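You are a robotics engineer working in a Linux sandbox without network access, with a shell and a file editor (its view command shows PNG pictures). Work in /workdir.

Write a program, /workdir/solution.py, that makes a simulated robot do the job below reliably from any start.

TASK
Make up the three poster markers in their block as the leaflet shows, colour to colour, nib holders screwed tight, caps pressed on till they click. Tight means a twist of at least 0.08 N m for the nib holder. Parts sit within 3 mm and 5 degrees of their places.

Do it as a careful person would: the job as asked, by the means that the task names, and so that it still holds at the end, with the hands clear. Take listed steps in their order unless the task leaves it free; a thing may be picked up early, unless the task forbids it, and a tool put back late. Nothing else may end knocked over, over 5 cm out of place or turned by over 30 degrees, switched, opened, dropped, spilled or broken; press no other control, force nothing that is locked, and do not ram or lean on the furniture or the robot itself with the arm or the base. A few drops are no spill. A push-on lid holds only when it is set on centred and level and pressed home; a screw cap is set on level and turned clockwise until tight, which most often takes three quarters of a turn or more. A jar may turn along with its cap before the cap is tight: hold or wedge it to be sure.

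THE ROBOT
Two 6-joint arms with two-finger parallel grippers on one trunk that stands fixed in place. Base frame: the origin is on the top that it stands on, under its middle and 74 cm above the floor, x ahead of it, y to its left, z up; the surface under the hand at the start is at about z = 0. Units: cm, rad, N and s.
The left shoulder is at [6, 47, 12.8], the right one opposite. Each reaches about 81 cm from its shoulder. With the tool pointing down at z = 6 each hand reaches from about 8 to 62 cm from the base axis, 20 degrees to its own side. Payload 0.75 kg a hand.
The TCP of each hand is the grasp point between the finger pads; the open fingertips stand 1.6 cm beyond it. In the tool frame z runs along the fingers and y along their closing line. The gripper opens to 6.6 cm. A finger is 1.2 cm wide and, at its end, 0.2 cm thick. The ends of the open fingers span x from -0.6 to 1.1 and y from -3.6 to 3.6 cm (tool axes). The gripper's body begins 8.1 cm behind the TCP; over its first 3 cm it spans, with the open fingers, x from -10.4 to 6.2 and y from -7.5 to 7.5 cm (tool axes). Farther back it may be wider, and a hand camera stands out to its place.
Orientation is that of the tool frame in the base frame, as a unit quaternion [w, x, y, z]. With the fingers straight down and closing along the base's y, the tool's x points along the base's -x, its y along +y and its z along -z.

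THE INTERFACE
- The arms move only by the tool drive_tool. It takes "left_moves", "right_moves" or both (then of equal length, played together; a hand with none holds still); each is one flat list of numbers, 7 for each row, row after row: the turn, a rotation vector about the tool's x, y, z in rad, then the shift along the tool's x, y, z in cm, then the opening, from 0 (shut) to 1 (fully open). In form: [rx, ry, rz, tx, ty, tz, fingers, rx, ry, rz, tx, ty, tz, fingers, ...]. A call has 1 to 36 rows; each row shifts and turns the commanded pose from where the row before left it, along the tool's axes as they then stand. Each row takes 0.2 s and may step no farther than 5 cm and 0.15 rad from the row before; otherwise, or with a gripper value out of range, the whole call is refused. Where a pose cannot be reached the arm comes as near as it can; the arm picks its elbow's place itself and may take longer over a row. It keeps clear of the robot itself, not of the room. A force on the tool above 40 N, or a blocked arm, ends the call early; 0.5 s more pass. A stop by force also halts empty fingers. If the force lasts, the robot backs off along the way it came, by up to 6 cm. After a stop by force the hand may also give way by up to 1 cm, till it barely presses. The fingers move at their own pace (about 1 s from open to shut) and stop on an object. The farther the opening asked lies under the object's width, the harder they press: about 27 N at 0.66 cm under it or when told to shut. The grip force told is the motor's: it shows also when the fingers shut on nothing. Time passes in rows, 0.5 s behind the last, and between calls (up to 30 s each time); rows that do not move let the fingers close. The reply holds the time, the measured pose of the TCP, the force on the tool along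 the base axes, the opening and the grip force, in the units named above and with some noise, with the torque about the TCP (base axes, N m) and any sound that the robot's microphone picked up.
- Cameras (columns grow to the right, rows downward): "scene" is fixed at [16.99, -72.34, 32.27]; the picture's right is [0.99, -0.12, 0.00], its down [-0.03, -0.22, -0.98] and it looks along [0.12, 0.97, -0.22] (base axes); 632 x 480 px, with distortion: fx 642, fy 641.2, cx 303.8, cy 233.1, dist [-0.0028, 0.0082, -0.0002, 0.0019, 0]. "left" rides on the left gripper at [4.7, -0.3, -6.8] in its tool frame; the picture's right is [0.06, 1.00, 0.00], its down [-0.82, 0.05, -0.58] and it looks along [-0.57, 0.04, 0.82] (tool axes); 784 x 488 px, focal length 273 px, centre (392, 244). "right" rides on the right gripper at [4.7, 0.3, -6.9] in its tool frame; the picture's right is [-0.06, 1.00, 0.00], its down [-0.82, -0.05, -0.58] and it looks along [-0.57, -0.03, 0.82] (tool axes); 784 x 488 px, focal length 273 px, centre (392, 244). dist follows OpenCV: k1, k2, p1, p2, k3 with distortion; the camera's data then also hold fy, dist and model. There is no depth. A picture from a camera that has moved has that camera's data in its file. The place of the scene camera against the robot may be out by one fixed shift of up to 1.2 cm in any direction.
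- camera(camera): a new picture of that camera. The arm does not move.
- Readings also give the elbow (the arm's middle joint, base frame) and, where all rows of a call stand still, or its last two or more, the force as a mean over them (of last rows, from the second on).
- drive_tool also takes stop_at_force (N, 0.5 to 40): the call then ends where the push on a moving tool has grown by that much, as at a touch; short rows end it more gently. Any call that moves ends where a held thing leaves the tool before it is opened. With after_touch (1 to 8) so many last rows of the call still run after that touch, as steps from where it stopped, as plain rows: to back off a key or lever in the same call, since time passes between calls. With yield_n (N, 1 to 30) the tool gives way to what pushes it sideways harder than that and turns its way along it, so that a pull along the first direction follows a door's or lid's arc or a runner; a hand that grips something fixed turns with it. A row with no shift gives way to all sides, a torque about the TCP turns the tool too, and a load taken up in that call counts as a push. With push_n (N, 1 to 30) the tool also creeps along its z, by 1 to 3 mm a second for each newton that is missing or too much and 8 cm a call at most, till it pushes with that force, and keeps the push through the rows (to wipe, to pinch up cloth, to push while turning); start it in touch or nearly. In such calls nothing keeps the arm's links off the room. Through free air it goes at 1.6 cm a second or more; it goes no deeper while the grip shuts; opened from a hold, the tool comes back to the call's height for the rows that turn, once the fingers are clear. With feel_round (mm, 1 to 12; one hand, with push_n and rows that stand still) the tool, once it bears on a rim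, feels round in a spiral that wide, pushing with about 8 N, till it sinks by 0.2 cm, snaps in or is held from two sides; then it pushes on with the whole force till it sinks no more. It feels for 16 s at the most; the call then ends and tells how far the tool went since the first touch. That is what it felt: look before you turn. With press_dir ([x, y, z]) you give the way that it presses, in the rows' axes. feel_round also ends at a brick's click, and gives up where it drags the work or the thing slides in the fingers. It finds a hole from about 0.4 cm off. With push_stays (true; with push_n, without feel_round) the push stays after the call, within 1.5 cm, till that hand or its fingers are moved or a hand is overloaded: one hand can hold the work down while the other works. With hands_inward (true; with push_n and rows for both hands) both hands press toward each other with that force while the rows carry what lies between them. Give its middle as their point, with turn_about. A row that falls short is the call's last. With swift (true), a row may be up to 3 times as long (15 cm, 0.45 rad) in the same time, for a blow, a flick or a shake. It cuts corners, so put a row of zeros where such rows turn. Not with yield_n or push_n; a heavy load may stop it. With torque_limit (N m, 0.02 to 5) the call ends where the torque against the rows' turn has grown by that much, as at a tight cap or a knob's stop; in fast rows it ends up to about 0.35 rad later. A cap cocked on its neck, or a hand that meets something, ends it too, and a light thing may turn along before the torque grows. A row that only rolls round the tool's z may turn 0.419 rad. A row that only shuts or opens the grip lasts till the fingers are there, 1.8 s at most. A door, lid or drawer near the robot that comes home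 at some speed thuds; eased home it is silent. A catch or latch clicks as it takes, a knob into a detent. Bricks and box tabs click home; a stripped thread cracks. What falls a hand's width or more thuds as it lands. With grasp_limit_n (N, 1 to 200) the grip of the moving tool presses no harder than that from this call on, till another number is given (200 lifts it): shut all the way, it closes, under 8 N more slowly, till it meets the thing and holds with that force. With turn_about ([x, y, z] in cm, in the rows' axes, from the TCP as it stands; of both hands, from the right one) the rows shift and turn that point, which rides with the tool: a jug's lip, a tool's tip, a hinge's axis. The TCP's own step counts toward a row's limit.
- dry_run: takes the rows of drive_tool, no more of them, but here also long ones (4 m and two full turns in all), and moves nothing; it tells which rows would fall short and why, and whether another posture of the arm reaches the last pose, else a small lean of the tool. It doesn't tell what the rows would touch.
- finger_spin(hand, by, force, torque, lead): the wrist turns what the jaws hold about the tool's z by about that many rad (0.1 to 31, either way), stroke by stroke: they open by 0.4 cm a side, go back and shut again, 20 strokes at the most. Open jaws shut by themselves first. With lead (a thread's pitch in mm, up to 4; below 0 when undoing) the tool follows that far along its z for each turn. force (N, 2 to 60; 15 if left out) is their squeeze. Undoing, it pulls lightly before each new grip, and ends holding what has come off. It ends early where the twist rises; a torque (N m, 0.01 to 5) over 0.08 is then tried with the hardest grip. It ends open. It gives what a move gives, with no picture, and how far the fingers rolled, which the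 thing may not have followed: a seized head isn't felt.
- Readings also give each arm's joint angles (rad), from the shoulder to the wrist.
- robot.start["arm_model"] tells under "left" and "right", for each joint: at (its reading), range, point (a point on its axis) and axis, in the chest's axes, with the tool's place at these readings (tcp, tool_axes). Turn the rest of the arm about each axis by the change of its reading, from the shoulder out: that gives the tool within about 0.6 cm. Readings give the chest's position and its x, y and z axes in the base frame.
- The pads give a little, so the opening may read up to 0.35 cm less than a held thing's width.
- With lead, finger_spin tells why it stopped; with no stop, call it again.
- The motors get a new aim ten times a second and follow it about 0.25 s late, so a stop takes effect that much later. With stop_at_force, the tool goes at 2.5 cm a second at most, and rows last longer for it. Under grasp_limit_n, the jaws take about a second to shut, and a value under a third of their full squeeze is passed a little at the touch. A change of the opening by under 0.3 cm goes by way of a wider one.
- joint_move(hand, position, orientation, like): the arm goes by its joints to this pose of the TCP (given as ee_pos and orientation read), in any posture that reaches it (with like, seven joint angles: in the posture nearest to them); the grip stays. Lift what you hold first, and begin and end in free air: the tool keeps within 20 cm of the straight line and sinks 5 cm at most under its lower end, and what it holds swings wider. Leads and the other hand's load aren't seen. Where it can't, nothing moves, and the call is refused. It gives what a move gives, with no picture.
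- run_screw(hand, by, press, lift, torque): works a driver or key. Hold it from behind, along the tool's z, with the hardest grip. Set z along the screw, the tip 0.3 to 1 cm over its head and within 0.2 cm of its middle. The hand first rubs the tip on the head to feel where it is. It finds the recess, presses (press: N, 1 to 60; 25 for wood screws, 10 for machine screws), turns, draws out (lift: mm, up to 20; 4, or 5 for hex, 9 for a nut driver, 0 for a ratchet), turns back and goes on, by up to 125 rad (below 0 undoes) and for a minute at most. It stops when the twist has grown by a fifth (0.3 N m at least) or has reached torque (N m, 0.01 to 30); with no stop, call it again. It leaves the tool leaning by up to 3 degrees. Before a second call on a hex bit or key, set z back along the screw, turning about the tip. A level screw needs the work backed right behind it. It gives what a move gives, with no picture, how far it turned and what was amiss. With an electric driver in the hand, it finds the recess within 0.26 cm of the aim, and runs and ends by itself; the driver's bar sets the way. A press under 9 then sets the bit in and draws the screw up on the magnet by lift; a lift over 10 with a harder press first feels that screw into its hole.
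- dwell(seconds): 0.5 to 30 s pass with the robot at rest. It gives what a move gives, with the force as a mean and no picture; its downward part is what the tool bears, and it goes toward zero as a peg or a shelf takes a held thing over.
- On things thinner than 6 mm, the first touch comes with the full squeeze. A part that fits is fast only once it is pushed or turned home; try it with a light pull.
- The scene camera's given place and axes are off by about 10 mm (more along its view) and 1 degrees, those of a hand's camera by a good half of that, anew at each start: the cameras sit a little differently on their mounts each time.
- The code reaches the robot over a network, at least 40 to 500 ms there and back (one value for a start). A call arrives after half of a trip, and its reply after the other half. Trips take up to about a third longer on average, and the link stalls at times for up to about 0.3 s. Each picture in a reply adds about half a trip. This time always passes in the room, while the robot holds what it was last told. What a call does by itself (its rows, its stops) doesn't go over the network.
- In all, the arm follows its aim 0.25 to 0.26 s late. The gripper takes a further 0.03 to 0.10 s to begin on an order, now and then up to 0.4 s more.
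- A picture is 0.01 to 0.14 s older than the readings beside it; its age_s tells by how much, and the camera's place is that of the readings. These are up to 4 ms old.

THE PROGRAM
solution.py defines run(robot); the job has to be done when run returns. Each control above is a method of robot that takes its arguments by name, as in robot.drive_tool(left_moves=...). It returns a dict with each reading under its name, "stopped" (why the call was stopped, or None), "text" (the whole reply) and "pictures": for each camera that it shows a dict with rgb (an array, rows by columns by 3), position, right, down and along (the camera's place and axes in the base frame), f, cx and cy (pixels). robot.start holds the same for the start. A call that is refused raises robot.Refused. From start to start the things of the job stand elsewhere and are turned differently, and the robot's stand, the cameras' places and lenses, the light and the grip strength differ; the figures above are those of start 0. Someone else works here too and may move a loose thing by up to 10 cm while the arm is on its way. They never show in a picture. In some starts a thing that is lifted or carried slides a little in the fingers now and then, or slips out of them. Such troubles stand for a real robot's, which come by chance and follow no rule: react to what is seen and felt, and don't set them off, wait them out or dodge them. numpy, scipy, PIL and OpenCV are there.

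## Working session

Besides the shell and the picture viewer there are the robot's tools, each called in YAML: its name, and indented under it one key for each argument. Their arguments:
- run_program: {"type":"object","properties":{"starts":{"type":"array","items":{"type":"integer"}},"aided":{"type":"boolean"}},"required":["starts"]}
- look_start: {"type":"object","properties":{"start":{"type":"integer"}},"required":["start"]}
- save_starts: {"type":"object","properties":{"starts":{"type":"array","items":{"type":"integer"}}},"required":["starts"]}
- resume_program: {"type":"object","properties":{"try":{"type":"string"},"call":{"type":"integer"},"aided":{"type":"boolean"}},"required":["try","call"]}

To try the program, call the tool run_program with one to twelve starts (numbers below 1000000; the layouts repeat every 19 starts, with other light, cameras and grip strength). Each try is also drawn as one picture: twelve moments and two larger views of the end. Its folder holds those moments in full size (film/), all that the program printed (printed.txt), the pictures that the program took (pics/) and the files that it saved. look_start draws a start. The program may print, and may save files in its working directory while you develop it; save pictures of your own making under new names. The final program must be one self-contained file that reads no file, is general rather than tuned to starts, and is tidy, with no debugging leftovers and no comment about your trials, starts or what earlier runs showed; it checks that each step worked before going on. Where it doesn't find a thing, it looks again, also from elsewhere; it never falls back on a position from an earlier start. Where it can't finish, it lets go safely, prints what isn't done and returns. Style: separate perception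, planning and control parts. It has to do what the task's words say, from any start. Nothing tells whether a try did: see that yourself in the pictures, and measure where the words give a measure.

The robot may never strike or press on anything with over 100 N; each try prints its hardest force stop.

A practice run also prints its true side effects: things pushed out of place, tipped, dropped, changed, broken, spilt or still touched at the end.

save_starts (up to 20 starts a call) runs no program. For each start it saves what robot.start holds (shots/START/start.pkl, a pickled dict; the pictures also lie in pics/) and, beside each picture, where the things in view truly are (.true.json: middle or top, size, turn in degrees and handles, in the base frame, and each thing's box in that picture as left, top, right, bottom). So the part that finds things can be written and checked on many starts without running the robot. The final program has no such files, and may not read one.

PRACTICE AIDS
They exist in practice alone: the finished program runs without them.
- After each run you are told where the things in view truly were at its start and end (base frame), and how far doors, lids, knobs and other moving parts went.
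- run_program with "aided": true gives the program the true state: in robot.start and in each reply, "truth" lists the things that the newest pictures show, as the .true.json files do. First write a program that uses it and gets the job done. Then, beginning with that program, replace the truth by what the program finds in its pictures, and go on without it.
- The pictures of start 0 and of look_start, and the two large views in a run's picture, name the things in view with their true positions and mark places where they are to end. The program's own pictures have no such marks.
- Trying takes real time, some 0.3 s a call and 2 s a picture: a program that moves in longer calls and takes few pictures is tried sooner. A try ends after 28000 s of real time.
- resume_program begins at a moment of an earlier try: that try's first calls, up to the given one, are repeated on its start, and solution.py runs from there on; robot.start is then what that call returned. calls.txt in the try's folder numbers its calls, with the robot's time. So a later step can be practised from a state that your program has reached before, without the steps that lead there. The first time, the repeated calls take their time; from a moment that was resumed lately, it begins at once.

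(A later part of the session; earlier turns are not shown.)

```bash
cd /workdir && cat src/f_planning.py
```

```text
# ======================================================================
# Planning: free room, grips, routes and the way of a part to its place
# ======================================================================

HANGING = np.diag([-1.0, 1.0, -1.0])
APPROACH, NIB_NECK_WIDTH = 4.5, 1.6
CAMERA_PLACE = (4.7, 0.0, -6.8)
SWEEP_STEP = 0.135
FIRST_VIEWS = ((24, 42, 28, -90, 0), (20, 38, 28, -90, 25), (33, 18, 26, -90, 0), (17, 16, 28, -90, 25), (27, 12, 27, 0, 30))
FURTHER_VIEWS = ((22, 30, 26, 0, 0), (34, 34, 26, 0, 15), (22, 8, 26, -45, 0), (30, 10, 26, -120, 10), (26, 26, 26, 90, 0))
TILTS = (0, 12, 24, 35, 45, 52, 60, 90, 120, 128, 135, 145)


def tool_pose(position, azimuth=0.0, tilt=0.0):
    """Fingers down, then swung by tilt so that they point along the azimuth."""
    return pose(position, rot(azimuth * Z) @ rot(-tilt * Y) @ HANGING)


def backed(tool, distance):
    return tool @ pose(-distance * Z)


def shell(low, high, spacing=1.7):
    """Points on the faces of a box."""
    axes = [np.linspace(a, b, int(np.ceil((b - a) / spacing)) + 1) for a, b in zip(low, high)]
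    points = np.stack(np.meshgrid(*axes), -1).reshape(-1, 3)
    return points[((points == low) | (points == high)).any(1)]


HAND_BOXES = (((-2.2, -7.5, -10.5), (2.2, 7.5, -7.6)), ((-3.6, -2.5, -14.0), (3.0, 2.5, -9.0)),
              ((2.0, -1.1, -9.7), (6.2, 1.1, -7.7)), ((-10.4, -2.4, -14.0), (-5.5, 2.4, -9.6)),
              ((-11.5, -2.4, -12.8), (-10.4, 2.4, -11.4)))
HAND_BODY = np.vstack([balls(shell(*box), 0.7) for box in HAND_BOXES] + [balls(np.outer([-15, -17.5, -20], Z), 4.3)])
FINGER_SECTIONS = ((1.6, -0.4, 1.0, 0.2), (0.8, -0.6, 1.1, 0.55), (-0.4, -0.9, 1.3, 1.1), (-1.7, -1.3, 1.6, 1.65),
                   (-3.0, -1.8, 2.0, 2.2), (-4.2, -2.2, 2.6, 2.5), (-5.5, -2.6, 2.9, 2.6), (-6.7, -2.3, 2.5, 2.6))
FINGERTIPS = balls([[-0.1, 0, 1.6], [0.9, 0, 1.6]], 0.15)
FINGER = np.array([[x, y, z] for z, low, high, thick in FINGER_SECTIONS
                   for x in np.linspace(low, high, 3 if z > -2 else 5) for y in (0.1 * (1.6 - z), thick)])


def hand_balls(*openings):
    finger = np.vstack([FINGER + opening / 2 * Y for opening in openings])
    return np.vstack([HAND_BODY, balls(finger, 0.3), balls(finger * [1, -1, 1], 0.3)])


def lowest(frame, local):
    """How far over the table balls are that are given in a frame."""
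    return float((apply(frame, local[:, :3])[:, 2] - local[:, 3]).min())


def part_balls(shape, frame):
    """Balls that fill a part, in the frame that the part's pose is given in."""
    heights = np.linspace(shape.radius, shape.height - shape.radius, 7)
    return balls(apply(frame, np.outer(heights, Z)), shape.radius + 0.2)


def arm_solids(chain, q):
    tool, joints, _ = chain.frames(q)
    boxes = HAND_BOXES + (((-2.6, -6, -7.6), (2.9, 6, 1.6)), ((-4, -4, -23), (4, 4, -14)))
    return ([solid(tool @ pose(np.add(a, b) / 2), np.subtract(b, a) / 2 + 1.5) for a, b in boxes]
            + [rod(joints[1], joints[2], 7.5), rod(joints[2], joints[4], 6)])


def robot_solids(chains):
    mast = [rod(0 * Z, 5 * Z, 5.0), rod(0 * Z, 12 * Z, 3.6), rod(10 * Z, np.array([-12.0, 0, 55]), 3.5)]
    feet = [chain.shoulder * [1, 1, 0] for chain in chains]
    return mast + [rod(foot, foot + height * Z, radius) for foot in feet for height, radius in ((1.5, 10.5), (17, 7.0))]


def posture(chain, tool):
    """Joint angles for a pose, clear of the joints' ends and of a straight wrist, or None."""
    for q in chain.postures(tool):
        if q[4] > 0.25 and q[2] > 0.2 and chain.margin(q) > 0.07:
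            return q
    return None


def strain(q):
    """How awkward a posture is."""
    return 2.5 * max(0.6 - q[2], 0) + 4 * max(0.6 - q[4], q[4] - 1.9, 0) + 0.15 * abs(q[3]) + 0.05 * abs(q[5]) + 0.3 * max(q[2] - 2.2, 0)


def crowding(clearance):
    return 3.0 * max(1 - clearance / 1.3, 0) ** 2


def home_posture(chain):
    side = np.sign(chain.shoulder[1])
    return posture(chain, tool_pose(chain.shoulder * [1, 1, 0] + [22, -6 * side, 29], -0.25 * side, 15 * DEG))


def joint_steps(chain, a, b, spacing):
    ends = [chain.frames(q)[0] for q in (a, (a + b) / 2, b)]
    length = sum(norm(v[:3, 3] - u[:3, 3]) + 14 * norm(rotvec(inv(u) @ v)) for u, v in zip(ends, ends[1:]))
    count = int(max(length, 10 * np.abs(b - a).max()) / spacing) + 1
    return [a + (b - a) * k / count for k in range(1, count + 1)]


def route(chain, start, goal, room, hand, margin):
    """Joint waypoints from one posture to another that keep a margin from everything, or None."""
    def beside(q, tools):
        found = (posture(chain, tool) for tool in tools)
        return next(([near] for near in found if near is not None and np.abs(near - q).max() < 1.6), [])

    def raised(q, lift):
        tool = chain.forward(q)
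        inward = unit((chain.shoulder - tool[:3, 3]) * [1, 1, 0])
        return beside(q, [shifted(tool, lift * (Z + pull * inward)) for pull in (0, 0.5, 1.0)])

    def exits(q):
        back = beside(q, [backed(chain.forward(q), 5)])
        return [[], *(raised(q, lift) for lift in (4, 9, 16)), back, *(back + raised(drawn, 9) for drawn in back)]

    ends = [(chain.forward(q)[:3, 3], room.arm_clearance(chain, q, hand)) for q in (start, goal)]
    known = {}

    def free(a, b):
        key = (a.tobytes(), b.tobytes())
        if key not in known:
            steps = joint_steps(chain, a, b, 1.6)
            known[key] = all(room.arm_clearance(chain, q, hand) > min(margin, *(
                gap - 0.15 + 0.06 * margin * norm(chain.forward(q)[:3, 3] - at) for at, gap in ends)) for q in steps[::3] + steps)
        return known[key]

    home, outs, ins = home_posture(chain), exits(start), exits(goal)
    middles = [[]] + [[q] for q in raised((start + goal) / 2, 8) + raised((start + goal) / 2, 16)] + [[home]]
    middles += [[np.r_[home[:3], start[3:]], np.r_[home[:3], goal[3:]]]]
    middles += [[np.r_[start[0], home[1:3], start[3:]], np.r_[goal[0], home[1:3], goal[3:]]]]
    ways = [[start, *a, *m, *b[::-1], goal] for a in outs for m in middles for b in ins]
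    ways.sort(key=lambda way: sum(np.abs((b - a) * [3, 3, 2, 1, 1, 0.6]).sum() + 0.1 for a, b in zip(way, way[1:])))
    return next((way[1:] for way in ways if all(free(a, b) for a, b in zip(way, way[1:]))), None)


def paced(chain, waypoints, room, hand):
    """Joint angles for the rows of a route: far apart in free air, close together near things and at the end."""
    fine = [q for a, b in zip(waypoints, waypoints[1:]) for q in joint_steps(chain, a, b, 0.7)]
    strides = [1 + 1.5 * max(room.arm_clearance(chain, q, hand), 0) for q in fine]
    rows, k = [], -1
    while k < len(fine) - 1:
        k += int(min(1 + (len(fine) - 2 - k) / 2.5, 2 + 2 * len(rows), *strides[k + 1:k + 8]))
        rows.append(fine[k])
    return rows


def survey_poses(chain, further=False):
    """Tool poses high over the table from which a hand's camera sees its half of it."""
    side = np.sign(chain.shoulder[1])
    spots = FURTHER_VIEWS if further else FIRST_VIEWS
    return [tool_pose((x, side * y, z), side * azimuth * DEG, tilt * DEG) for x, y, z, azimuth, tilt in spots]


def in_picture(tool, points):
    """Which points lie within the upper edge of the hand camera's picture."""
    x, _, z = apply(inv(tool), points).T
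    return x < 4.9 + 0.12 * z


def lookouts(chain, room, tool, hand, load, watched):
    """Postures beside a pose from which the camera sees past the load to some points: the best on each side."""
    ways = [unit(way * [1, 1, 0]) for way in (np.cross(Z, tool[:3, 1]), chain.shoulder - tool[:3, 3])]
    backs, options = [0 * Z] + [length * way for way in ways for length in (2, 4)], {-1: [], 1: []}
    for side in (-2.8, 2.8, -1.5, 1.5):
        for back in backs:
            beside = shifted(tool @ pose(side * Y), back)
            q = posture(chain, beside)
            clear = -1 if q is None else room.arm_clearance(chain, q, hand)
            if clear > 0.2:
                unseen = room.plus(load(beside)).hides(watched, apply(beside, CAMERA_PLACE)) | ~in_picture(beside, watched)
                options[np.sign(side)].append((3 * unseen.mean() + 0.3 * crowding(clear) + 0.5 * strain(q) + 0.05 * norm(back), q))
    best = [min(some, key=lambda option: option[0]) for some in options.values() if some]
    return [q for _, q in sorted(best, key=lambda option: option[0])]


def sweep(chain, q, point, room, hand):
    """Postures that turn the tool clockwise about an upright axis, as far as it is free to both sides of q."""
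    tool, halves = chain.forward(q), []
    for way in (1, -1):
        half = [q]
        while True:
            step = chain.inverse(turned(tool, way * len(half) * SWEEP_STEP * Z, point), half[-1])
            if (step is None or chain.margin(step) < 0.12 or min(step[2], step[4]) < 0.2
                    or np.abs(step - half[-1]).max() > 2 * SWEEP_STEP or room.arm_clearance(chain, step, hand) < 0.4):
                break
            half.append(step)
        halves.append(half)
    return halves[0][::-1] + halves[1][1:]


def nearest(path, q):
    return int(np.argmin(np.linalg.norm(np.array(path) - q, axis=1)))


class Grip:
    """A way to hold a part: how high on it, how far tilted off its axis, and with which side up."""

    def __init__(self, arm, kind, height, tilt, flipped):
        self.arm, self.kind, self.height, self.tilt, self.flipped = arm, kind, height, tilt, flipped
        self.pad = np.array([0.33, 0, 0.9 + 0.2 * np.sin(tilt * DEG)])
        self.tool = tool_pose(height * Z, 0, tilt * DEG) @ pose(rotation=rot(np.pi * flipped * Z)) @ pose(-self.pad)
        self.by_neck = kind == "nib holder" and height > 3.8
        self.width = NIB_NECK_WIDTH if self.by_neck else 2 * SHAPES[kind].radius

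    def become(self, grasp):
        """What this grip has become if the part has that pose in the tool frame."""
        swung = swing(inv(self.tool)[:3, 2], grasp[:3, 2], Y) * (-1 if self.flipped else 1)
        return Grip(self.arm, self.kind, apply(inv(grasp), self.pad)[2], self.tilt + swung / DEG, self.flipped)


def grips_for(arms, kind, heights):
    return [Grip(arm, kind, height, tilt, flipped) for arm in arms for height in heights for tilt in TILTS
            for flipped in (False, True) if tilt or not flipped]


class Stance:
    """One grip on a part that is at one pose."""

    def __init__(self, grip, part, opening, cost):
        self.grip, self.part, self.opening, self.cost = grip, part, opening, cost
        self.tool = part @ grip.tool


class Rest:
    """A place of a part, as all the poses that look alike, and how high it lifts to get clear of it.

    A grip costs more for each time that it is listed as having failed.
    """

    def __init__(self, kind, frame, room, rise=2.5, final=False, failed=()):
        self.kind, self.room, self.rise, self.final, self.failed = kind, room, rise, final, failed
        count = 4 if kind == "barrel" else 24
        if abs(frame[2, 2]) > 0.5:
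            self.poses = [frame @ pose(rotation=rot(2 * np.pi * k / count * Z)) for k in range(count)]
        else:
            down = heading(frame[:3, :3].T @ -Z)
            self.poses = [frame @ pose(rotation=rot((down + lean) * Z)) for lean in ((0,) if count == 4 else (0, -0.3, 0.3))]
        self.with_part = room.plus(part_solids(SHAPES[kind], frame))
        self.known = {}

    def stance(self, grip):
        if grip not in self.known:
            self.known[grip] = self.seek(grip)
        return self.known[grip]

    def seek(self, grip):
        chain, rule = grip.arm.chain, RULES[self.kind]
        extra = rule.placing(grip) if self.final else 0.3 * grip.flipped + 2.0 * grip.by_neck
        short, tool = rule.short(grip) if self.final else 0.0, self.poses[0] @ grip.tool
        if extra is None or lowest(tool, HAND_BODY) < -0.15 or lowest(tool, hand_balls(grip.width)) < -0.6:
            return None
        options = []
        for k, part in enumerate(self.poses):
            part = shifted(part, short * Z)
            tool = part @ grip.tool
            if tool[2, 2] > -0.45 or norm(apply(tool, -20 * Z) - chain.shoulder) > 61:
                continue
            path = [posture(chain, t) for t in (tool, backed(tool, APPROACH), shifted(tool, (self.rise - short) * Z))]
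            if all(q is not None for q in path) and np.ptp(path, axis=0).max() < 1.3:
                askew = 1.0 if k and len(self.poses) == 3 else 0.0
                watched = apply(part, np.outer(grip.height + np.array([-1.3, 0, 1.0]), Z))
                unseen = self.room.hides(watched, apply(backed(tool, APPROACH), CAMERA_PLACE), 0.5).sum()
                hardship = 8 * max(0.75 - path[2][2], 0) if self.final else 2.0 * unseen
                options.append((extra + askew + hardship + 1.5 * self.failed.count(grip) + max(map(strain, path)), part, path))
        best = None
        for cost, part, path in sorted(options, key=lambda option: option[0]):
            if best and cost >= best.cost:
                break
            for gap, penalty in ((0.5, 0),) if self.final else ((1.1, 0), (0.6, 0.8)):
                hand = hand_balls(grip.width + 2 * gap, grip.width)
                clear = self.room.arm_clearance(chain, path[0], hand, table=False)
                if clear > 0:
                    halfway = backed(part @ grip.tool, APPROACH / 2)
                    clear = min(clear, self.room.clearance(halfway, hand, table=False),
                                self.room.arm_clearance(chain, path[1], hand), self.room.arm_clearance(chain, path[2], hand))
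                if clear > 0 and self.with_part.clearance(part @ grip.tool, HAND_BODY, table=False) > 0:
                    total = cost + penalty + crowding(clear) + 0.4 * crowding(self.room.clearance(part @ grip.tool, HAND_BODY))
                    if best is None or total < best.cost:
                        best = Stance(grip, part, grip.width + 2 * gap, total)
                if clear > 1.3:
                    break
        return best


def cheapest(stances):
    return min(filter(None, stances), key=lambda stance: stance.cost, default=None)


class InHand:
    """The place of a part that is held: there is only the one grip."""

    def __init__(self, grip, frame):
        self.held = Stance(grip, frame, grip.width, 0.0)

    def stance(self, grip):
        return self.held if grip is self.held.grip else None


def free_spots(room, chains, count=3):
    """Roomy places on the table, first of all where both arms reach."""
    grid = np.stack(np.meshgrid(np.arange(10, 44, 1.5), np.arange(-27, 30, 1.5), [1.0]), -1).reshape(-1, 3)
    space = room.distances(grid).min(0)
    reach = np.max([np.linalg.norm((grid - chain.shoulder)[:, :2], axis=1) for chain in chains], 0)
    score = np.where(space > 3, np.minimum(space, 8) - 0.4 * np.maximum(reach - 54, 0), -np.inf)
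    spots = []
    while len(spots) < count and score.max() > -np.inf:
        spots.append(grid[score.argmax()] * [1, 1, 0])
        score[np.linalg.norm(grid - spots[-1], axis=1) < 8] = -np.inf
    return spots


def stopovers(kind, room, chains):
    """Where and how a part may be put down on its way, to be gripped anew, each with a cost."""
    shape, rests, (standing, laying) = SHAPES[kind], [], RULES[kind].stopover_costs
    for spot in free_spots(room, chains):
        frames = [(level_pose(*spot[:2], yaw * DEG), standing) for yaw in ((0, 30, 60) if kind == "barrel" else (0,))]
        frames += [(lying_pose(shape, spot, k * np.pi / 6), laying) for k in range(12)]
        for frame, cost in frames:
            clear = room.clearance(np.eye(4), part_balls(shape, frame), table=False)
            if clear > 1.0:
                rests.append((Rest(kind, frame, room), cost + 0.2 * (4 - clear)))
    return rests


def plan_moves(start, goal, grips, between_rests):
    """The cheapest way from one rest to another: its cost and a list of (stance to pick, stance to put down), or None."""
    def move(a, b):
        ends = (b, a) if b is goal and a is not start else (a, b)
        pairs = [(a.stance(g), b.stance(g)) for g in grips if all(end.stance(g) for end in ends)]
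        return min(((p.cost + q.cost, [(p, q)]) for p, q in pairs), key=lambda m: m[0], default=(np.inf, None))

    best = move(start, goal)
    if best[0] > 4:
        rests = between_rests()
        firsts = [(rest, cost + total, moves) for rest, cost in rests if cost < best[0]
                  for total, moves in [move(start, rest)] if moves]
        for rest, cost, moves in sorted(firsts, key=lambda first: first[1]):
            if cost < best[0]:
                total, last = move(rest, goal)
                best = (cost + total, moves + last) if cost + total < best[0] else best
        if best[1] is None:
            lasts = [(rest, cost + total, moves) for rest, cost in rests for total, moves in [move(rest, goal)] if moves]
            for a, cost_a, first in sorted(firsts, key=lambda m: m[1])[:8]:
                for b, cost_b, last in sorted(lasts, key=lambda m: m[1])[:8]:
                    total, middle = move(a, b)
                    if cost_a + total + cost_b < best[0]:
                        best = (cost_a + total + cost_b, first + middle + last)
    return best


class Rule:
    """What sets one kind of part apart when it is put in its place.

    Its foot goes in at the height mouth, rests at the height foot and is fast at the height home. In the fingers
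    it looks farther from the camera than it is, by bias. A grip is at one of the heights on the part and tilted
    by most degrees at most; it costs per_degree for each degree away from the best tilt. The spare heights only
    serve to get it out of a tight spot. On its way it may be stood up or laid down, at the stopover costs.
    """

    def __init__(self, mouth, foot, home, bias, heights, spare_heights, best, most, per_degree, stopover_costs):
        self.mouth, self.foot, self.home, self.bias = mouth, foot, home, bias
        self.heights, self.spare_heights, self.stopover_costs = heights, spare_heights, stopover_costs
        self.best, self.most, self.per_degree = best, most, per_degree

    def short(self, grip):
        """How far above its end the fingers have to let the part go."""
        return max(self.mouth + 1.5 - grip.height - self.foot, 0.0) if grip.kind == "cartridge" else 0.0

    def placing(self, grip):
        """The cost of setting the part in with a grip, or None if that would not do or the camera could not watch the foot."""
        if grip.height not in self.heights or grip.flipped or grip.tilt > self.most or not in_picture(grip.tool, 0 * Z):
            return None
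        return abs(grip.tilt - self.best) * self.per_degree + 0.3 * self.short(grip)


RULES = {"barrel": Rule(BLOCK_SIZE[2], SOCKET_FLOOR, SOCKET_FLOOR, 0.1, (4.6,), (1.8, 7.6), 24, 60, 0.03, (3.0, 3.2)),
         "cartridge": Rule(NECK_TOP, 1.25, 1.25, -0.04, (10.7, 9.0, 7.0, 6.0), (1.5, 3.5), 24, 52, 0.05, (12.0, 7.0)),
         "nib holder": Rule(12.75, 10.65, 10.05, -0.15, (1.8,), (0.9, 2.6, 4.3), 0, 52, 0.15, (3.0, 5.0)),
         "cap": Rule(15.35, 13.25, 13.1, -0.08, (1.9,), (0.9, 2.7), 0, 52, 0.1, (3.0, 5.0))}
```

```bash
cd /workdir && cat src/g_arm.py src/i_job.py
```

```text
# ======================================================================
# Control: one arm
# ======================================================================

JOINT_PLAY = np.array([0.17, 1.0, 0.42, 0.18, 0.3, 0.22]) * DEG
ROW_SHIFT, ROW_TURN, MAX_ROWS = 4.7, 0.14, 36


def read_pose(reply, side):
    w, x, y, z = reply[side + "_orientation"]
    return pose(reply[side + "_ee_pos"], Rotation.from_quat([x, y, z, w]).as_matrix())


def camera_pose(picture):
    u, _, v = np.linalg.svd(np.stack([picture["right"], picture["down"], picture["along"]], 1))
    return pose(picture["position"], u @ v)


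class Arm:
    """Drives one arm in true coordinates.

    The joints read off by fixed offsets and lag their aim by some play. The offsets come from
    the calibration; the play, and the aim that the robot holds, are learnt from every move.
    """

    def __init__(self, robot, side):
        start = robot.start
        self.robot, self.side = robot, side
        self.chain = Chain(start["arm_model"][side], np.array(start["chest position"]))
        self.offsets, self.play, self.clicked = np.zeros(6), JOINT_PLAY.copy(), False
        self.read(start)
        self.aim = self.reading.copy()
        self.opening = float(np.clip(self.width / FULL_OPENING, 0, 1))
        self.given_mount = inv(read_pose(start, side)) @ camera_pose(start["pictures"][side])
        self.mount, self.balance, self.table_tint = self.given_mount, np.ones(3), np.zeros(2)
        self.held, self.grasp, self.hold = None, None, None

    def read(self, reply):
        """Merges the joint readings with the finer reading of the tool's pose."""
        q = np.array(reply[self.side + "_joint angles"])[self.chain.used]
        tool, jac = self.chain.jacobian(q)
        read = read_pose(reply, self.side)
        weights = 1 / np.array([0.02, 0.02, 0.02, 0.0008, 0.0008, 0.0008])
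        jac = weights[:, None] * jac
        error = weights * np.r_[read[:3, 3] - tool[:3, 3], rotvec(read @ inv(tool))]
        self.reading = q + np.linalg.solve(jac.T @ jac + np.eye(6) / 0.0006 ** 2, jac.T @ error)
        self.width = reply[self.side + "_gripper_width"]
        self.force, self.torque = np.array(reply[self.side + "_wrist_force"]), np.array(reply[self.side + "_wrist_torque"])
        self.clicked |= any(sound in str(reply.get("heard")) for sound in ("snap", "click"))
        self.reply = reply

    @property
    def q(self):
        return self.reading + self.offsets

    @property
    def tool(self):
        return self.chain.forward(self.q)

    def strides(self, start, end, swift):
        """The way between two joint aims in pieces that a row can take, as (aim, step of the tool)."""
        for count in itertools.count(1):
            aims = np.linspace(start, end, count + 1)
            tools = [self.chain.forward(aim) for aim in aims]
            steps = [untwist(inv(a) @ b) for a, b in zip(tools, tools[1:])]
            if all(norm(step[:3]) < ROW_SHIFT and norm(step[3:]) < ROW_TURN * (3 if swift else 1) for step in steps):
                return list(zip(aims[1:], steps))

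    def send(self, aims, **options):
        """Plays a list of joint aims; tells whether the arm went all the way."""
        rows = [row for a, b in zip([self.aim] + aims, aims) for row in self.strides(a, b, options.get("swift"))]
        for k in range(0, len(rows), MAX_ROWS):
            chunk = rows[k:k + MAX_ROWS]
            moves = [float(v) for _, step in chunk for v in (*step[3:], *step[:3], self.opening)]
            self.read(self.robot.drive_tool(**{self.side + "_moves": moves}, **options))
            if self.reply["stopped"] or "out of reach" in self.reply["text"]:
                self.aim = self.reading.copy()
                return False
            self.aim = chunk[-1][0]
        return True

    def follow(self, path, rest=True, learn=True, **options):
        """Takes the joints along a path of true angles, leading each by its play."""
        path = [q - self.offsets for q in path]
        aims, before, way = [], self.reading, np.zeros(6)
        run = np.zeros(6)
        for q in path:
            step = q - before
            now = np.where(np.abs(step) > 0.01 * DEG, np.sign(step), way)
            run = np.where(now == way, run, 0) + np.abs(step)
            aims.append(q + now * self.play)
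            before, way = q, now
        done = self.send(aims + ([aims[-1], aims[-1], path[-1]] if rest else []), **options)
        if done and learn:
            short = path[-1] - self.reading
            moved = run > 0.25 * DEG
            self.aim = self.aim - np.where(moved, 0.5, 0.3) * np.clip(short, -2 * DEG, 2 * DEG)
            self.play = np.clip(self.play + 0.15 * moved * way * short, 0.4 * JOINT_PLAY, 1.8 * JOINT_PLAY)
        return done

    def line(self, goal, step=3.0, turn=0.1, start=None):
        """Joint angles along the straight way to a pose, or None if the arm cannot follow it."""
        q = self.q if start is None else start
        here, path = self.chain.forward(q), []
        gap = untwist(inv(here) @ goal)
        count = int(max(norm(gap[:3]) / step, norm(gap[3:]) / turn)) + 1
        for k in range(1, count + 1):
            q = self.chain.inverse(between(here, goal, k / count), q)
            if q is None or self.chain.margin(q - self.offsets) < 0.02:
                return None
            path.append(q)
        return path

    def grip(self, width, rows=1, **options):
        self.opening = float(np.clip(width / FULL_OPENING, 0, 1))
        return self.send([self.aim] * rows, **options)

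    def push(self, force, rows=4, **options):
        """Presses straight down with a force."""
        down = [float(v) for v in self.tool[:3, :3].T @ -Z]
        self.send([self.aim] * rows, push_n=force, press_dir=down, **options)
        self.aim = self.reading.copy()

    def shoot(self):
        return Shot(self, self.robot.camera(camera=self.side)["pictures"][self.side])


class Shot:
    """A picture with the readings that go with it, so that it can be placed anew after calibrating."""

    def __init__(self, arm, picture):
        self.arm, self.picture, self.reading, self.width = arm, picture, arm.reading.copy(), arm.width
        self.load = [apply(arm.grasp, hull) for hull in arm.held.shape.hulls()] if arm.held else []
        self.block = None

    def view(self):
        arm = self.arm
        tool = arm.chain.forward(self.reading + arm.offsets)
        view = View(self.picture, tool @ arm.mount, arm.balance, arm.table_tint)
        view.fingers = view.cover(finger_hulls(self.width), tool)
        view.hidden = view.fingers | view.cover(self.load, tool)
        return view


def calibrate(arms, shots, block):
    """Sets the joint offsets of both arms so that all shots agree on the block; returns its pose.

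    A shot that shows the block holds its pose in the camera's frame and the covariance of that.
    """
    spread = np.r_[np.tile(np.array([1.5, 0.4, 0.5, 2.5, 2.0, 4.0]) * DEG, 2), 30, 30, 1]
    slack = np.diag([0.08, 0.08, 0.06, 0.003, 0.003, 0.002]) ** 2
    shots = [shot for shot in shots if shot.block]
    whiten = [np.linalg.inv(np.linalg.cholesky(4 * shot.block[1] + slack)) for shot in shots]

    def misfits(x):
        place = inv(block @ level_pose(*x[12:]))
        tools = [shot.arm.chain.forward(shot.reading + x[6 * arms.index(shot.arm):][:6]) for shot in shots]
        return np.array([w @ untwist(place @ tool @ shot.arm.mount @ shot.block[0]) for shot, tool, w in zip(shots, tools, whiten)])

    x, trust = np.r_[arms[0].offsets, arms[1].offsets, 0, 0, 0], 1.0
    for _ in range(2):
        x, _ = gauss_newton(lambda y: np.r_[y / spread, (trust * misfits(y)).ravel()], x, 3)
        trust = 1 / np.sqrt(1 + np.sum(misfits(x) ** 2, 1, keepdims=True) / 25)
    arms[0].offsets, arms[1].offsets = x[:6], x[6:12]
    return block @ level_pose(*x[12:])


# ======================================================================
# Control: the job, step by step as in the leaflet
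# ======================================================================

MOST_SETBACKS, MOST_REPEATS = 16, 5


class Job(Hands):
    def __init__(self, robot):
        super().__init__(robot)
        self.grips = {kind: grips_for(self.arms, kind, RULES[kind].heights) for kind in SHAPES}
        self.failed = {key: [] for key in ALL_PARTS}

    def carry_out(self):
        """Goes through the steps; after a setback it gets clear, looks again and goes on."""
        setbacks = []
        while len(setbacks) < MOST_SETBACKS and max(map(setbacks.count, setbacks), default=0) < MOST_REPEATS:
            try:
                for arm in (self.busy, self.other(self.busy)) if setbacks else ():
                    self.get_clear(arm)
                if self.scene.block is None:
                    self.survey()
                elif setbacks:
                    self.search()
                for kind in SHAPES:
                    self.do_step(kind)
                break
            except (Setback, self.robot.Refused) as setback:
                print(f"Setback: {setback}.")
                setbacks.append(str(setback))
        self.finish()

    def finish(self):
        """Puts down what is still held, takes the hands clear and tells how far the job got."""
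        for arm in (self.busy, self.other(self.busy)):
            for step in (self.lay_aside, self.get_clear) * (2 if self.undone() else 0) + (self.park,):
                try:
                    step(arm)
                except (Setback, self.robot.Refused) as setback:
                    print(f"Setback: {setback}.")
        print("Not done: " + ", ".join(self.undone()) + "." if self.undone() else "All three markers are made up.")

    def undone(self):
        parts = self.scene.parts
        return [f"{colour} {kind}" for kind, colour in ALL_PARTS if (kind, colour) not in parts or not parts[kind, colour].fast]

    def lay_aside(self, arm):
        if arm.held:
            rests = stopovers(arm.held.kind, self.scene.room(arm.held), self.chains)
            stance = cheapest(rest.stance(arm.hold) for rest, _ in rests)
            if stance is None:
                raise Setback(f"there is no room to put the {arm.held} down")
            self.put_down(self.engage(arm), stance)

    def do_step(self, kind):
        """Puts the three parts of one kind in their places and makes each fast."""
        scene = self.scene
        while True:
            parts = [part for part in scene.parts.values() if part.kind == kind and not part.fast]
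            placed = [part for part in parts if part.placed]
            if placed:
                self.fasten(placed[0])
            elif parts:
                self.bring(parts)
            else:
                lost = [Part(kind, colour, None) for colour in COLOURS if (kind, colour) not in scene.parts]
                if not lost:
                    return
                scene.place(lost[0], RULES[kind].foot)
                self.visit(lost[0])

    def plan(self, part):
        """The cost of taking a part to its place, and the grips for it, by way of the table if need be."""
        scene, rule, arm, failed = self.scene, RULES[part.kind], self.busy, self.failed[part.key]
        room = scene.room(part)
        start = (InHand(arm.hold, arm.tool @ arm.grasp) if arm.held is part
                 else Rest(part.kind, part.frame, room, self.rise(part), failed=failed))
        goal = Rest(part.kind, scene.axis(part.colour) @ pose(rule.foot * Z), scene.room(part, *scene.marker(part.colour)),
                    rule.mouth - rule.foot + 1.4, True, failed)
        grips = list(dict.fromkeys(self.grips[part.kind] + [arm.hold] * (arm.held is part)))
        rests = functools.cache(lambda: stopovers(part.kind, room, self.chains))
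        plan = plan_moves(start, goal, grips, rests)
        return plan if plan[1] else plan_moves(start, goal, grips + grips_for(self.arms, part.kind, rule.spare_heights), rests)

    def rise(self, part):
        return HOLDER_SIZE[2] + 0.7 if part.in_holder else 2.5

    def choose(self, parts):
        """The part to take next, with its plan: the one in hand, else the first easy one for the farther sockets."""
        shoulder = self.chains[int(np.mean([part.middle[1] for part in parts]) < 0)].shoulder
        parts = sorted(parts, key=lambda part: -norm(self.scene.axis(part.colour)[:3, 3] - shoulder))
        plans = []
        for part in [self.busy.held] if self.busy.held else parts:
            plans.append((*self.plan(part), part))
            if plans[-1][0] < (3.0 if part.kind == "cartridge" else np.inf):
                break
        _, moves, part = min(plans, key=lambda plan: plan[0])
        return part, moves

    def bring(self, parts):
        """Takes one of the parts to its place."""
        part, moves = self.choose(parts)
        while not part.placed:
            if moves is None:
                raise Setback(f"no grip takes the {part} to its place")
            pick, put = moves[0]
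            arm = self.engage(put.grip.arm)
            self.failed[part.key].append(put.grip)
            if not arm.held:
                self.pick(part, pick, self.rise(part))
            if len(moves) > 1:
                self.put_down(arm, put)
                self.failed[part.key].pop()
                moves = self.plan(part)[1]
            else:
                self.set_in(put)

    def set_in(self, stance):
        fitting = Fitting(self, stance)
        arm, part = fitting.arm, fitting.part
        fitting.come_near()
        arm.clicked, self.turns[part.colour] = False, 0.0
        fitting.insert()
        self.release(arm, stance.opening)
        part.fast = part.kind == "cap" and arm.clicked
        self.scene.place(part, fitting.rule.home if part.fast else fitting.rule.foot)
        self.confirm(arm, part)

    def confirm(self, arm, part):
        """Makes sure that a part before the fingers is in its place; returns its marker's axis as seen."""
        scene, view = self.scene, self.look(arm)
        fit = fit_marker(view, scene, part.colour, scene.axis(part.colour))
        seen = part.at(fit.pose @ pose(part.frame[2, 3] * Z))
        if fit.share < 0.3 or fit.count < 20 or presence(view, seen, scene.room(part)) < 0.55:
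            scene.forget(part)
            raise Setback(f"the {part} is not in its place")
        return fit.pose

    def visit(self, part):
        """Brings open fingers before a placed part; returns their stance and the marker's axis as seen."""
        rest = Rest(part.kind, part.frame, self.scene.room(*self.scene.marker(part.colour)), 0.0, True)
        stance = cheapest(map(rest.stance, self.grips[part.kind]))
        if stance is None:
            self.scene.forget(part)
            raise Setback(f"the place of the {part} is out of reach")
        return stance, self.confirm(self.approach(stance), part)

    def fasten(self, part):
        if part.kind == "nib holder":
            self.screw(part)
        elif part.kind == "cap":
            self.press(part)
        part.fast = True
        self.scene.place(part, RULES[part.kind].home)

    def screw(self, nib):
        """Turns a nib holder tight, with the fingers as upright as they can be."""
        stance, axis = self.visit(nib)
        arm, frame = stance.grip.arm, pose(apply(axis, nib.frame[2, 3] * Z), stance.part)
        entry = frame @ stance.grip.tool
        upright = next((frame @ grip.tool for grip in self.grips[nib.kind] if grip.arm is arm and not grip.flipped
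                        and posture(arm.chain, frame @ grip.tool) is not None), entry)
        self.slide(arm, backed(entry, 2.2))
        for tool in (entry, upright) if stance.grip.tilt else (entry,):
            self.slide(arm, tool, within=0.15)
        room = self.room_for(arm, *self.scene.marker(nib.colour))
        screwing = Screwing(self, stance, nib, sweep(arm.chain, arm.line(upright)[-1], frame[:3, 3], room, self.hand(arm)))
        tight = screwing.tighten()
        if tight and self.turns[nib.colour] < FEWEST_TURNS:
            screwing.loosen()
            tight = screwing.tighten()
        screwing.leave()
        if stance.grip.tilt:
            screwing.wind(screwing.first)
            self.slide(arm, entry)
        self.slide(arm, backed(arm.tool, APPROACH))
        if not tight:
            nib.placed = False
            raise Setback(f"the thread of the {nib} does not take")
        self.scene.place(nib, RULES[nib.kind].home)
        self.confirm(arm, nib)

    def press(self, cap):
        """Presses on a cap's top with the shut fingers till it clicks."""
        stance, axis = self.visit(cap)
        arm, tip = stance.grip.arm, np.array([0.9 if stance.grip.tilt else 0.4, 0, 1.6])
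        home = pose(apply(axis, (RULES[cap.kind].home + cap.shape.height) * Z), stance.tool) @ pose(-tip)
        arm.grip(0)
        arm.clicked = False
        self.slide(arm, shifted(home, 0.9 * Z), within=0.12)
        self.slide(arm, home, step=0.3, learn=False)
        for force in (16, 25):
            if not arm.clicked:
                arm.push(force, rows=8)
        proud = arm.tool[2, 3] - home[2, 3]
        self.slide(arm, shifted(arm.tool, 1.5 * Z), step=0.5, learn=False)
        if not arm.clicked and abs(proud) > 0.2:
            raise Setback(f"the {cap} did not click")


def run(robot):
    Job(robot).carry_out()
```

```bash
cd /workdir && cat src/h_hands.py
```

```text
# ======================================================================
# Control: moving, looking, picking up and putting down
# ======================================================================

class Setback(Exception):
    """A step did not work out; the job makes things safe, looks again and tries anew."""


class Hands:
    """Both arms in the scene, and the skills that all steps share."""

    def __init__(self, robot):
        self.robot = robot
        self.arms = [Arm(robot, side) for side in ("left", "right")]
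        self.chains = [arm.chain for arm in self.arms]
        self.scene = Scene(robot_solids(self.chains))
        self.busy = self.arms[0]
        self.turns = dict.fromkeys(COLOURS, 0.0)

    def other(self, arm):
        return self.arms[1 - self.arms.index(arm)]

    def room_for(self, arm, *without):
        other = self.other(arm)
        return self.scene.room(arm.held, other.held, *without).plus(arm_solids(other.chain, other.q))

    def hand(self, arm):
        """Balls that fill the hand and what it holds."""
        if arm.held:
            return np.vstack([hand_balls(arm.width), part_balls(arm.held.shape, arm.grasp)])
        return hand_balls(max(arm.width, arm.opening * FULL_OPENING))

    def look(self, arm):
        return arm.shoot().view()

    def drive(self, arm, path, **options):
        done = arm.follow(path, **options)
        self.check_hold(arm)
        if not done:
            raise Setback(f"the {arm.side} arm was stopped")

    def check_hold(self, arm):
        part = arm.held
        if part and arm.width < arm.hold.width / 2:
            arm.held = None
            self.scene.forget(part)
            raise Setback(f"the {part} slipped out of the fingers")

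    def way(self, arm, goal):
        """Joint angles that lead round everything to a pose or to a posture, or None."""
        q = posture(arm.chain, goal) if goal.ndim == 2 else goal
        if q is None:
            return None
        room, hand, home = self.room_for(arm), self.hand(arm), home_posture(arm.chain)
        options = ([route(arm.chain, a, b, room, hand, margin) for a, b in zip(stops, stops[1:])]
                   for margin in (2.0, 0.7) for stops in ((arm.q, q), (arm.q, home, q)))
        legs = next(filter(all, options), None)
        return legs and paced(arm.chain, sum(legs, [arm.q]), room, hand)

    def travel(self, arm, goal):
        path = self.way(arm, goal)
        if path is None:
            raise Setback(f"the {arm.side} arm has no free way")
        self.drive(arm, path)

    def slide(self, arm, goal, within=None, step=3.0, **options):
        """Moves the tool straight to a pose, and again till it is within so many cm of it."""
        for _ in range(3 if within else 1):
            path = arm.line(goal, step)
            if path:
                self.drive(arm, path, **options)
            miss = norm(arm.tool[:3, 3] - goal[:3, 3])
            if within and miss < within:
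                break
        if path is None or (within and miss > 0.9):
            raise Setback(f"the {arm.side} arm does not reach")

    def park(self, arm):
        home = home_posture(arm.chain)
        if np.abs(arm.q - home).max() > 0.15:
            self.travel(arm, home)

    def engage(self, arm):
        """Gives one arm the table, with the other out of the way."""
        self.busy = arm
        self.park(self.other(arm))
        return arm

    def approach(self, stance):
        """Brings the open fingers before a stance."""
        arm = self.engage(stance.grip.arm)
        arm.opening = stance.opening / FULL_OPENING
        self.travel(arm, backed(stance.tool, APPROACH))
        return arm

    def get_clear(self, arm):
        """Lets go of all that the hand does not carry, and draws it back and up."""
        def go(*goals):
            paths = [path for path in map(arm.line, goals) if path and room.arm_clearance(arm.chain, path[-1], hand) > least]
            if paths:
                self.drive(arm, paths[0])

        room, hand = self.room_for(arm), self.hand(arm)
        least = min(room.arm_clearance(arm.chain, arm.q, hand) - 0.3, 0.5)
        if not arm.held:
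            arm.grip(max(arm.width, 3.6), grasp_limit_n=200)
        if not arm.held and arm.tool[2, 3] < 20:
            go(backed(arm.tool, APPROACH))
        if arm.tool[2, 3] < 26:
            go(*[shifted(arm.tool, lift * Z) for lift in (10, 6, 3)])

    def tour(self, arm, further):
        """Shots of the table from several places."""
        self.park(self.other(arm))
        arm.opening, shots = float(not arm.held), []
        for tool in survey_poses(arm.chain, further):
            path = self.way(arm, tool)
            if path:
                self.drive(arm, path)
                shots.append(arm.shoot())
        return shots

    def survey(self):
        """Calibrates cameras and arms, and finds the block, the parts and what is in the way."""
        scene, shots = self.scene, [Shot(arm, self.robot.start["pictures"][arm.side]) for arm in self.arms]
        scene.clutter = [solid(pose((25, 0, 6)), (25, 38, 7))]
        for arm in self.arms:
            arm.grip(FULL_OPENING / 2)
        narrow = [arm.shoot() for arm in self.arms]
        for further in (False, True):
            for arm, extra in zip(self.arms, narrow):
                shots += self.tour(arm, further)
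                pictures = [(shot.picture, shot.width) for shot in [s for s in shots if s.arm is arm][1:4] + [extra]]
                arm.mount = fit_mount(pictures, arm.given_mount, fit_mount(pictures[:1], arm.given_mount)[0])[0]
            if self.place_block(shots):
                views, scene.clutter, scene.parts = [shot.view() for shot in shots], [], {}
                scene.clutter = find_clutter(views, scene.room())
                scene.parts = find_parts(views, ALL_PARTS, scene.room())
                if not scene.missing() and min(part.score for part in scene.parts.values()) > SURE:
                    break
        if scene.block is None:
            raise Setback("the block was not found")
        scene.holder = holder_pose(scene.parts.values())

    def place_block(self, shots):
        scene, fits = self.scene, []
        for shot in shots:
            view = shot.view()
            fit = find_block(view, view.hidden)
            if fit:
                shot.block = inv(view.camera) @ fit.pose, np.linalg.inv(fit.info)
                fits.append((fit, read_tags(view, fit.pose, view.hidden)))
        fits.sort(key=lambda f: -f[0].sigma[:3].max())
        colours = {slot: colour for _, tags in fits for slot, colour in tags.items()}
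        if len(set(colours.values())) < 3:
            return False
        scene.slots = {colour: slot for slot, colour in colours.items()}
        scene.block = calibrate(self.arms, shots, levelled(fits[-1][0].pose))
        for arm in self.arms:
            arm.balance = arm.balance * white_balance([shot.view() for shot in shots if shot.arm is arm], scene.block)
            arm.table_tint = table_tint([shot.view() for shot in shots if shot.arm is arm])
        return True

    def search(self):
        """Looks over the table till the block and all parts are found again, or there is no other view."""
        scene, shots, found = self.scene, [], False
        for further in (False, True):
            for arm in (self.busy, self.other(self.busy)):
                shots += self.tour(arm, further)
                views = [shot.view() for shot in shots]
                found = scene.seek_block(views)
                if found:
                    scene.seek_parts(views, [arm.held for arm in self.arms])
                    if not scene.missing():
                        return
        if not found:
            raise Setback("the block was not found")

    def pick(self, part, stance, rise):
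        """Grips a part as planned, after a last look at it, and lifts it."""
        arm, grip = self.approach(stance), stance.grip
        frame = self.sight_loose(arm, part) @ inv(part.frame) @ stance.part
        if part.kind != "barrel":
            frame = pose(frame[:3, 3], rot(align(stance.part[:3, 2], frame[:3, 2])) @ stance.part[:3, :3])
        tool, part.frame, arm.hold = frame @ grip.tool, frame, grip
        tool = shifted(tool, max(-lowest(tool, FINGERTIPS), 0) * Z)
        self.slide(arm, backed(tool, 2.2))
        self.slide(arm, tool, within=0.18)
        grasp = inv(arm.tool) @ frame
        self.close_on(arm, part, grip.width)
        arm.held, arm.grasp = part, shifted(grasp, -apply(grasp, grip.height * Z)[1] * Y)
        self.scene.lifted.add(part.key)
        self.slide(arm, shifted(arm.tool, rise * Z), step=1.5)

    def close_on(self, arm, part, width, **options):
        arm.grip(0, **options)
        if abs(arm.width + 0.15 - width) > 0.3:
            self.scene.forget(part)
            raise Setback(f"the fingers did not close on the {part}")

    def sight_loose(self, arm, part):
        """The exact pose of a part that should be before the fingers."""
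        view, room = self.look(arm), self.scene.room(part)
        fit = fit_loose(view, part, room, (24, 16, 10, 6, 4, 2))
        if fit.share * paint(view, part.at(fit.pose), room)[0] < (0.15 if part.kind == "cartridge" else 0.4):
            self.scene.forget(part)
            raise Setback(f"the {part} is not where it was")
        return fit.pose

    def sight_held(self, arm, view):
        """Renews the held part's pose in the fingers; if it has slid or swung far, its way must be planned anew."""
        part, grip = arm.held, arm.hold
        fit = fit_held(view, part, arm.tool, arm.grasp)
        if fit.share < 0.45:
            grasps = [turned(arm.grasp @ pose(-slid * Z), swung * Y, grip.pad)
                      for slid in np.arange(-0.9, part.shape.height - grip.height, 0.9) for swung in (-0.25, 0, 0.25)]
            best = max((fit_held(view, part, arm.tool, grasp) for grasp in grasps), key=lambda f: f.share * ramp(f.count, 10, 30))
            fit = best if best.share > 0.5 else fit
        if fit.share > 0.3:
            arm.grasp = inv(arm.tool) @ fit.pose
        now = grip.become(arm.grasp)
        if abs(now.height - grip.height) > 1.4 or abs(now.tilt - grip.tilt) > 18:
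            arm.hold = now
            raise Setback(f"the {part} has shifted in the fingers")

    def release(self, arm, opening):
        """Eases off, opens the fingers and draws them back from the part."""
        part = arm.held
        part.frame, arm.held = arm.tool @ arm.grasp, None
        arm.send([arm.reading.copy()])
        arm.grip(opening)
        self.slide(arm, shifted(backed(arm.tool, APPROACH), 0.3 * Z))

    def put_down(self, arm, stance):
        part = arm.held
        self.travel(arm, shifted(stance.part @ inv(arm.grasp), 2.5 * Z))
        self.sight_held(arm, self.look(arm))
        tool = stance.part @ inv(arm.grasp)
        self.slide(arm, shifted(tool, 0.8 * Z))
        self.slide(arm, shifted(tool, -0.25 * Z), step=0.4, learn=False)
        self.release(arm, stance.opening)
        part.frame = pose(part.frame[:3, 3] * [1, 1, 0] + stance.part[2, 3] * Z, stance.part)
        part.frame = settled(self.sight_loose(arm, part), part.frame)


class Fitting:
    """Guides a held part by sight onto the axis of its marker and down into its place."""

    def __init__(self, hands, stance):
        self.hands, self.scene, self.stance, self.arm = hands, hands.scene, stance, stance.grip.arm
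        self.part, self.rule = self.arm.held, RULES[stance.grip.kind]
        self.axis = self.scene.axis(self.part.colour)
        self.turn, self.away = inv(self.axis) @ stance.part, np.cross(stance.tool[:3, 1], Z)

    @property
    def foot(self):
        return apply(inv(self.axis), (self.arm.tool @ self.arm.grasp)[:3, 3] - self.rule.bias * self.away)

    def over(self, height, bias=0.0):
        """The tool's pose that has the foot at this height on the axis, the part as upright as the arm can."""
        arm, planned = self.arm, self.stance.tool
        foot = shifted(self.axis @ pose(height * Z, self.turn), (self.rule.bias + bias) * self.away)
        for share in (1.0, 0.6, 0.3, 0.0):
            tool = pose(foot[:3, 3], between(planned, foot @ inv(arm.grasp), share)) @ pose(-arm.grasp[:3, 3])
            if posture(arm.chain, tool) is not None:
                break
        return tool

    def watch(self, first=False):
        """Renews the part's pose in the fingers and that of the axis; tells whether the axis was seen."""
        scene, colour, view = self.scene, self.part.colour, self.hands.look(self.arm)
        self.hands.sight_held(self.arm, view)
        block = scene.sight_block(view, scene.block) if first or self.part.kind == "barrel" else None
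        if block:
            scene.move_block(block.pose)
            self.axis = block.pose @ inv(scene.block) @ scene.axis(colour)
        if self.part.kind == "barrel":
            return bool(block)
        marker = fit_marker(view, scene, colour, levelled(self.axis), 0.5 if first else 0.15, self.part)
        seen = marker.share > 0.35 and marker.count > 22
        self.axis = marker.pose if seen else self.axis
        return seen

    def come_near(self):
        hands, arm, mouth = self.hands, self.arm, self.rule.mouth
        marks = [[x, y, mouth - depth] for depth in (0, 2) for x, y in ((1, 0), (0, 1), (-1, 0), (0, -1))]
        if self.part.kind == "barrel":
            marks = [[x, y, mouth + 0.2] for x in (-1.4, 1.4) for y in (-3.6, -2.0, -1.2, 1.2, 4.0)]
        tool, marker = self.over(mouth + 1.4), self.scene.marker(self.part.colour)
        for goal in lookouts(arm.chain, hands.room_for(arm, *marker), tool, hands.hand(arm),
                             lambda at: part_solids(self.part.shape, at @ arm.grasp), apply(self.axis, marks)) or [tool]:
            hands.travel(arm, goal)
            if self.watch(first=True):
                return
        raise Setback(f"the place for the {self.part} is not where it was")

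    def insert(self):
        """Aims anew, and then a little nearer or farther, till the part goes in all the way."""
        hands, arm, mouth = self.hands, self.arm, self.rule.mouth
        for bias in (0, 0, -0.15, 0.15, -0.3, 0.3):
            hands.slide(arm, self.over(mouth + 1.3), within=0.4)
            self.watch()
            if self.enter(bias) and self.lower(bias):
                return
            hands.slide(arm, shifted(arm.tool, (mouth + 0.7 - self.foot[2]) * Z), step=0.7, learn=False)
        raise Setback(f"the {self.part} does not go in")

    def enter(self, bias):
        hands, arm, mouth = self.hands, self.arm, self.rule.mouth
        hands.slide(arm, self.over(mouth + 0.35, bias), within=0.08)
        hands.slide(arm, self.over(mouth - 0.7, bias), step=0.3, learn=False)
        if self.part.kind == "barrel" and self.foot[2] > mouth - 0.4:
            arm.push(6, feel_round=4)
            hands.check_hold(arm)
            self.axis = self.axis @ pose(self.foot * [1, 1, 0] - bias * self.axis[:3, :3].T @ self.away)
        return self.foot[2] < mouth - 0.4

    def lower(self, bias):
        hands, arm, end = self.hands, self.arm, self.stance.part[2, 3]
        if self.part.kind == "nib holder":
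            end = NECK_TOP
            hands.slide(arm, self.over(end + 0.55, bias), within=0.08)
        hands.slide(arm, self.over(end - 0.25, bias), step=float(np.clip((self.foot[2] - end) / 5, 0.3, 1)), learn=False)
        down = self.foot[2] < max(self.rule.mouth - 1.5, end + 0.6)
        if down and self.part.kind == "cap" and not arm.clicked:
            hands.slide(arm, self.over(end - 0.9, bias), step=0.3, learn=False)
        return down


SCREW_GRIP, TIGHT_TWIST = 20.0, 0.16
FEWEST_TURNS, FREE_TURNS, MOST_TURNS = 2.3, 2.75, 5.5
STEPS_PER_TURN = 2 * np.pi / SWEEP_STEP


class Screwing:
    """Turns a nib holder stroke by stroke along a clockwise path of the fingers round it.

    Fingers that slip on a tight nib holder would roll it out of the grip. So the strokes are quick only
    while the thread runs free; then they go in small steps, and the twist is read after each.
    """

    def __init__(self, hands, stance, nib, path):
        if len(path) < 6:
            raise Setback(f"there is no room to turn the {nib}")
        self.hands, self.arm, self.opening, self.nib, self.path = hands, stance.grip.arm, stance.opening, nib, np.array(path)
        self.first, self.last = self.index, len(path) - 1
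        self.pace = 2.8 if self.arm.tool[2, 2] < -0.99 else 0.95
        self.idle_twists = [0.05]

    @property
    def index(self):
        return nearest(self.path, self.arm.q)

    def onward(self, steps, pace):
        """Joint angles that lead so many steps along the path from where the arm is, pace steps apart at most."""
        places = self.index + np.linspace(0, steps, int(abs(steps) / pace) + 2)
        angles = np.stack([np.interp(places, np.arange(self.last + 1), joint) for joint in self.path.T], 1)
        return list(self.arm.q + angles[1:] - angles[0])

    def wind(self, end):
        """Turns the open fingers to a place on the path, and centres them."""
        arm, goal = self.arm, self.arm.chain.forward(self.path[end])
        if end != self.index:
            self.hands.drive(arm, self.onward(end - self.index, self.pace), learn=False, swift=True)
        if norm(arm.tool[:2, 3] - goal[:2, 3]) > 0.15 or abs(arm.tool[2, 3] - goal[2, 3]) > 0.35:
            self.hands.slide(arm, goal, within=0.18)

    def stroke(self, turns, turning):
        """Grips, has turning(steps) turn by so much at the most, and lets go; tells whether the twist ended it."""
        steps = int(np.sign(turns) * min(np.ceil(abs(turns) * STEPS_PER_TURN), self.last))
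        start = int(np.clip(self.index, -min(steps, 0), self.last - max(steps, 0)))
        self.wind(start)
        self.hands.close_on(self.arm, self.nib, 2 * self.nib.shape.radius, grasp_limit_n=SCREW_GRIP)
        stiff = turning(steps)
        self.hands.turns[self.nib.colour] += (self.index - start) / STEPS_PER_TURN
        self.arm.grip(self.opening, grasp_limit_n=200)
        if stiff is None:
            raise Setback(f"the fingers lost the {self.nib}")
        return stiff

    def quickly(self, steps):
        arm, path = self.arm, self.onward(steps, self.pace)
        if not arm.follow(path + path[-1:] * 2, rest=False, learn=False, swift=True, torque_limit=TIGHT_TWIST / 2):
            return "torque" in str(arm.reply["stopped"]) or None
        self.idle_twists.append(arm.torque[2])
        return False

    def gently(self, steps):
        arm = self.arm
        for q in self.onward(steps, 0.75):
            twists, limit = [], np.median(self.idle_twists[:9]) + TIGHT_TWIST
            while len(twists) < 3 and (not twists or np.mean(twists) > limit):
                if not arm.follow([q] * 3, rest=False, learn=False) or arm.width < 1.6 * self.nib.shape.radius:
                    return None
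                twists.append(arm.torque[2])
            if np.mean(twists) > limit:
                return True
            self.idle_twists.append(twists[0])
        return False

    def tighten(self):
        """Tells whether the nib holder has become tight."""
        turns, colour = self.hands.turns, self.nib.colour
        while turns[colour] < MOST_TURNS:
            free = FREE_TURNS - turns[colour]
            if (free < 0.05 or self.stroke(free, self.quickly)) and self.stroke(0.45 if free < 0.05 else 0.12, self.gently):
                return True
        return False

    def loosen(self):
        """Turns back a little, so that a nib holder that sits askew can drop onto its thread."""
        self.stroke(-0.5, self.quickly)

    def leave(self):
        """Turns the open fingers back, so that the nib holder cannot cling to one of them as they rise."""
        self.wind(max(self.index - 3, 0))
```

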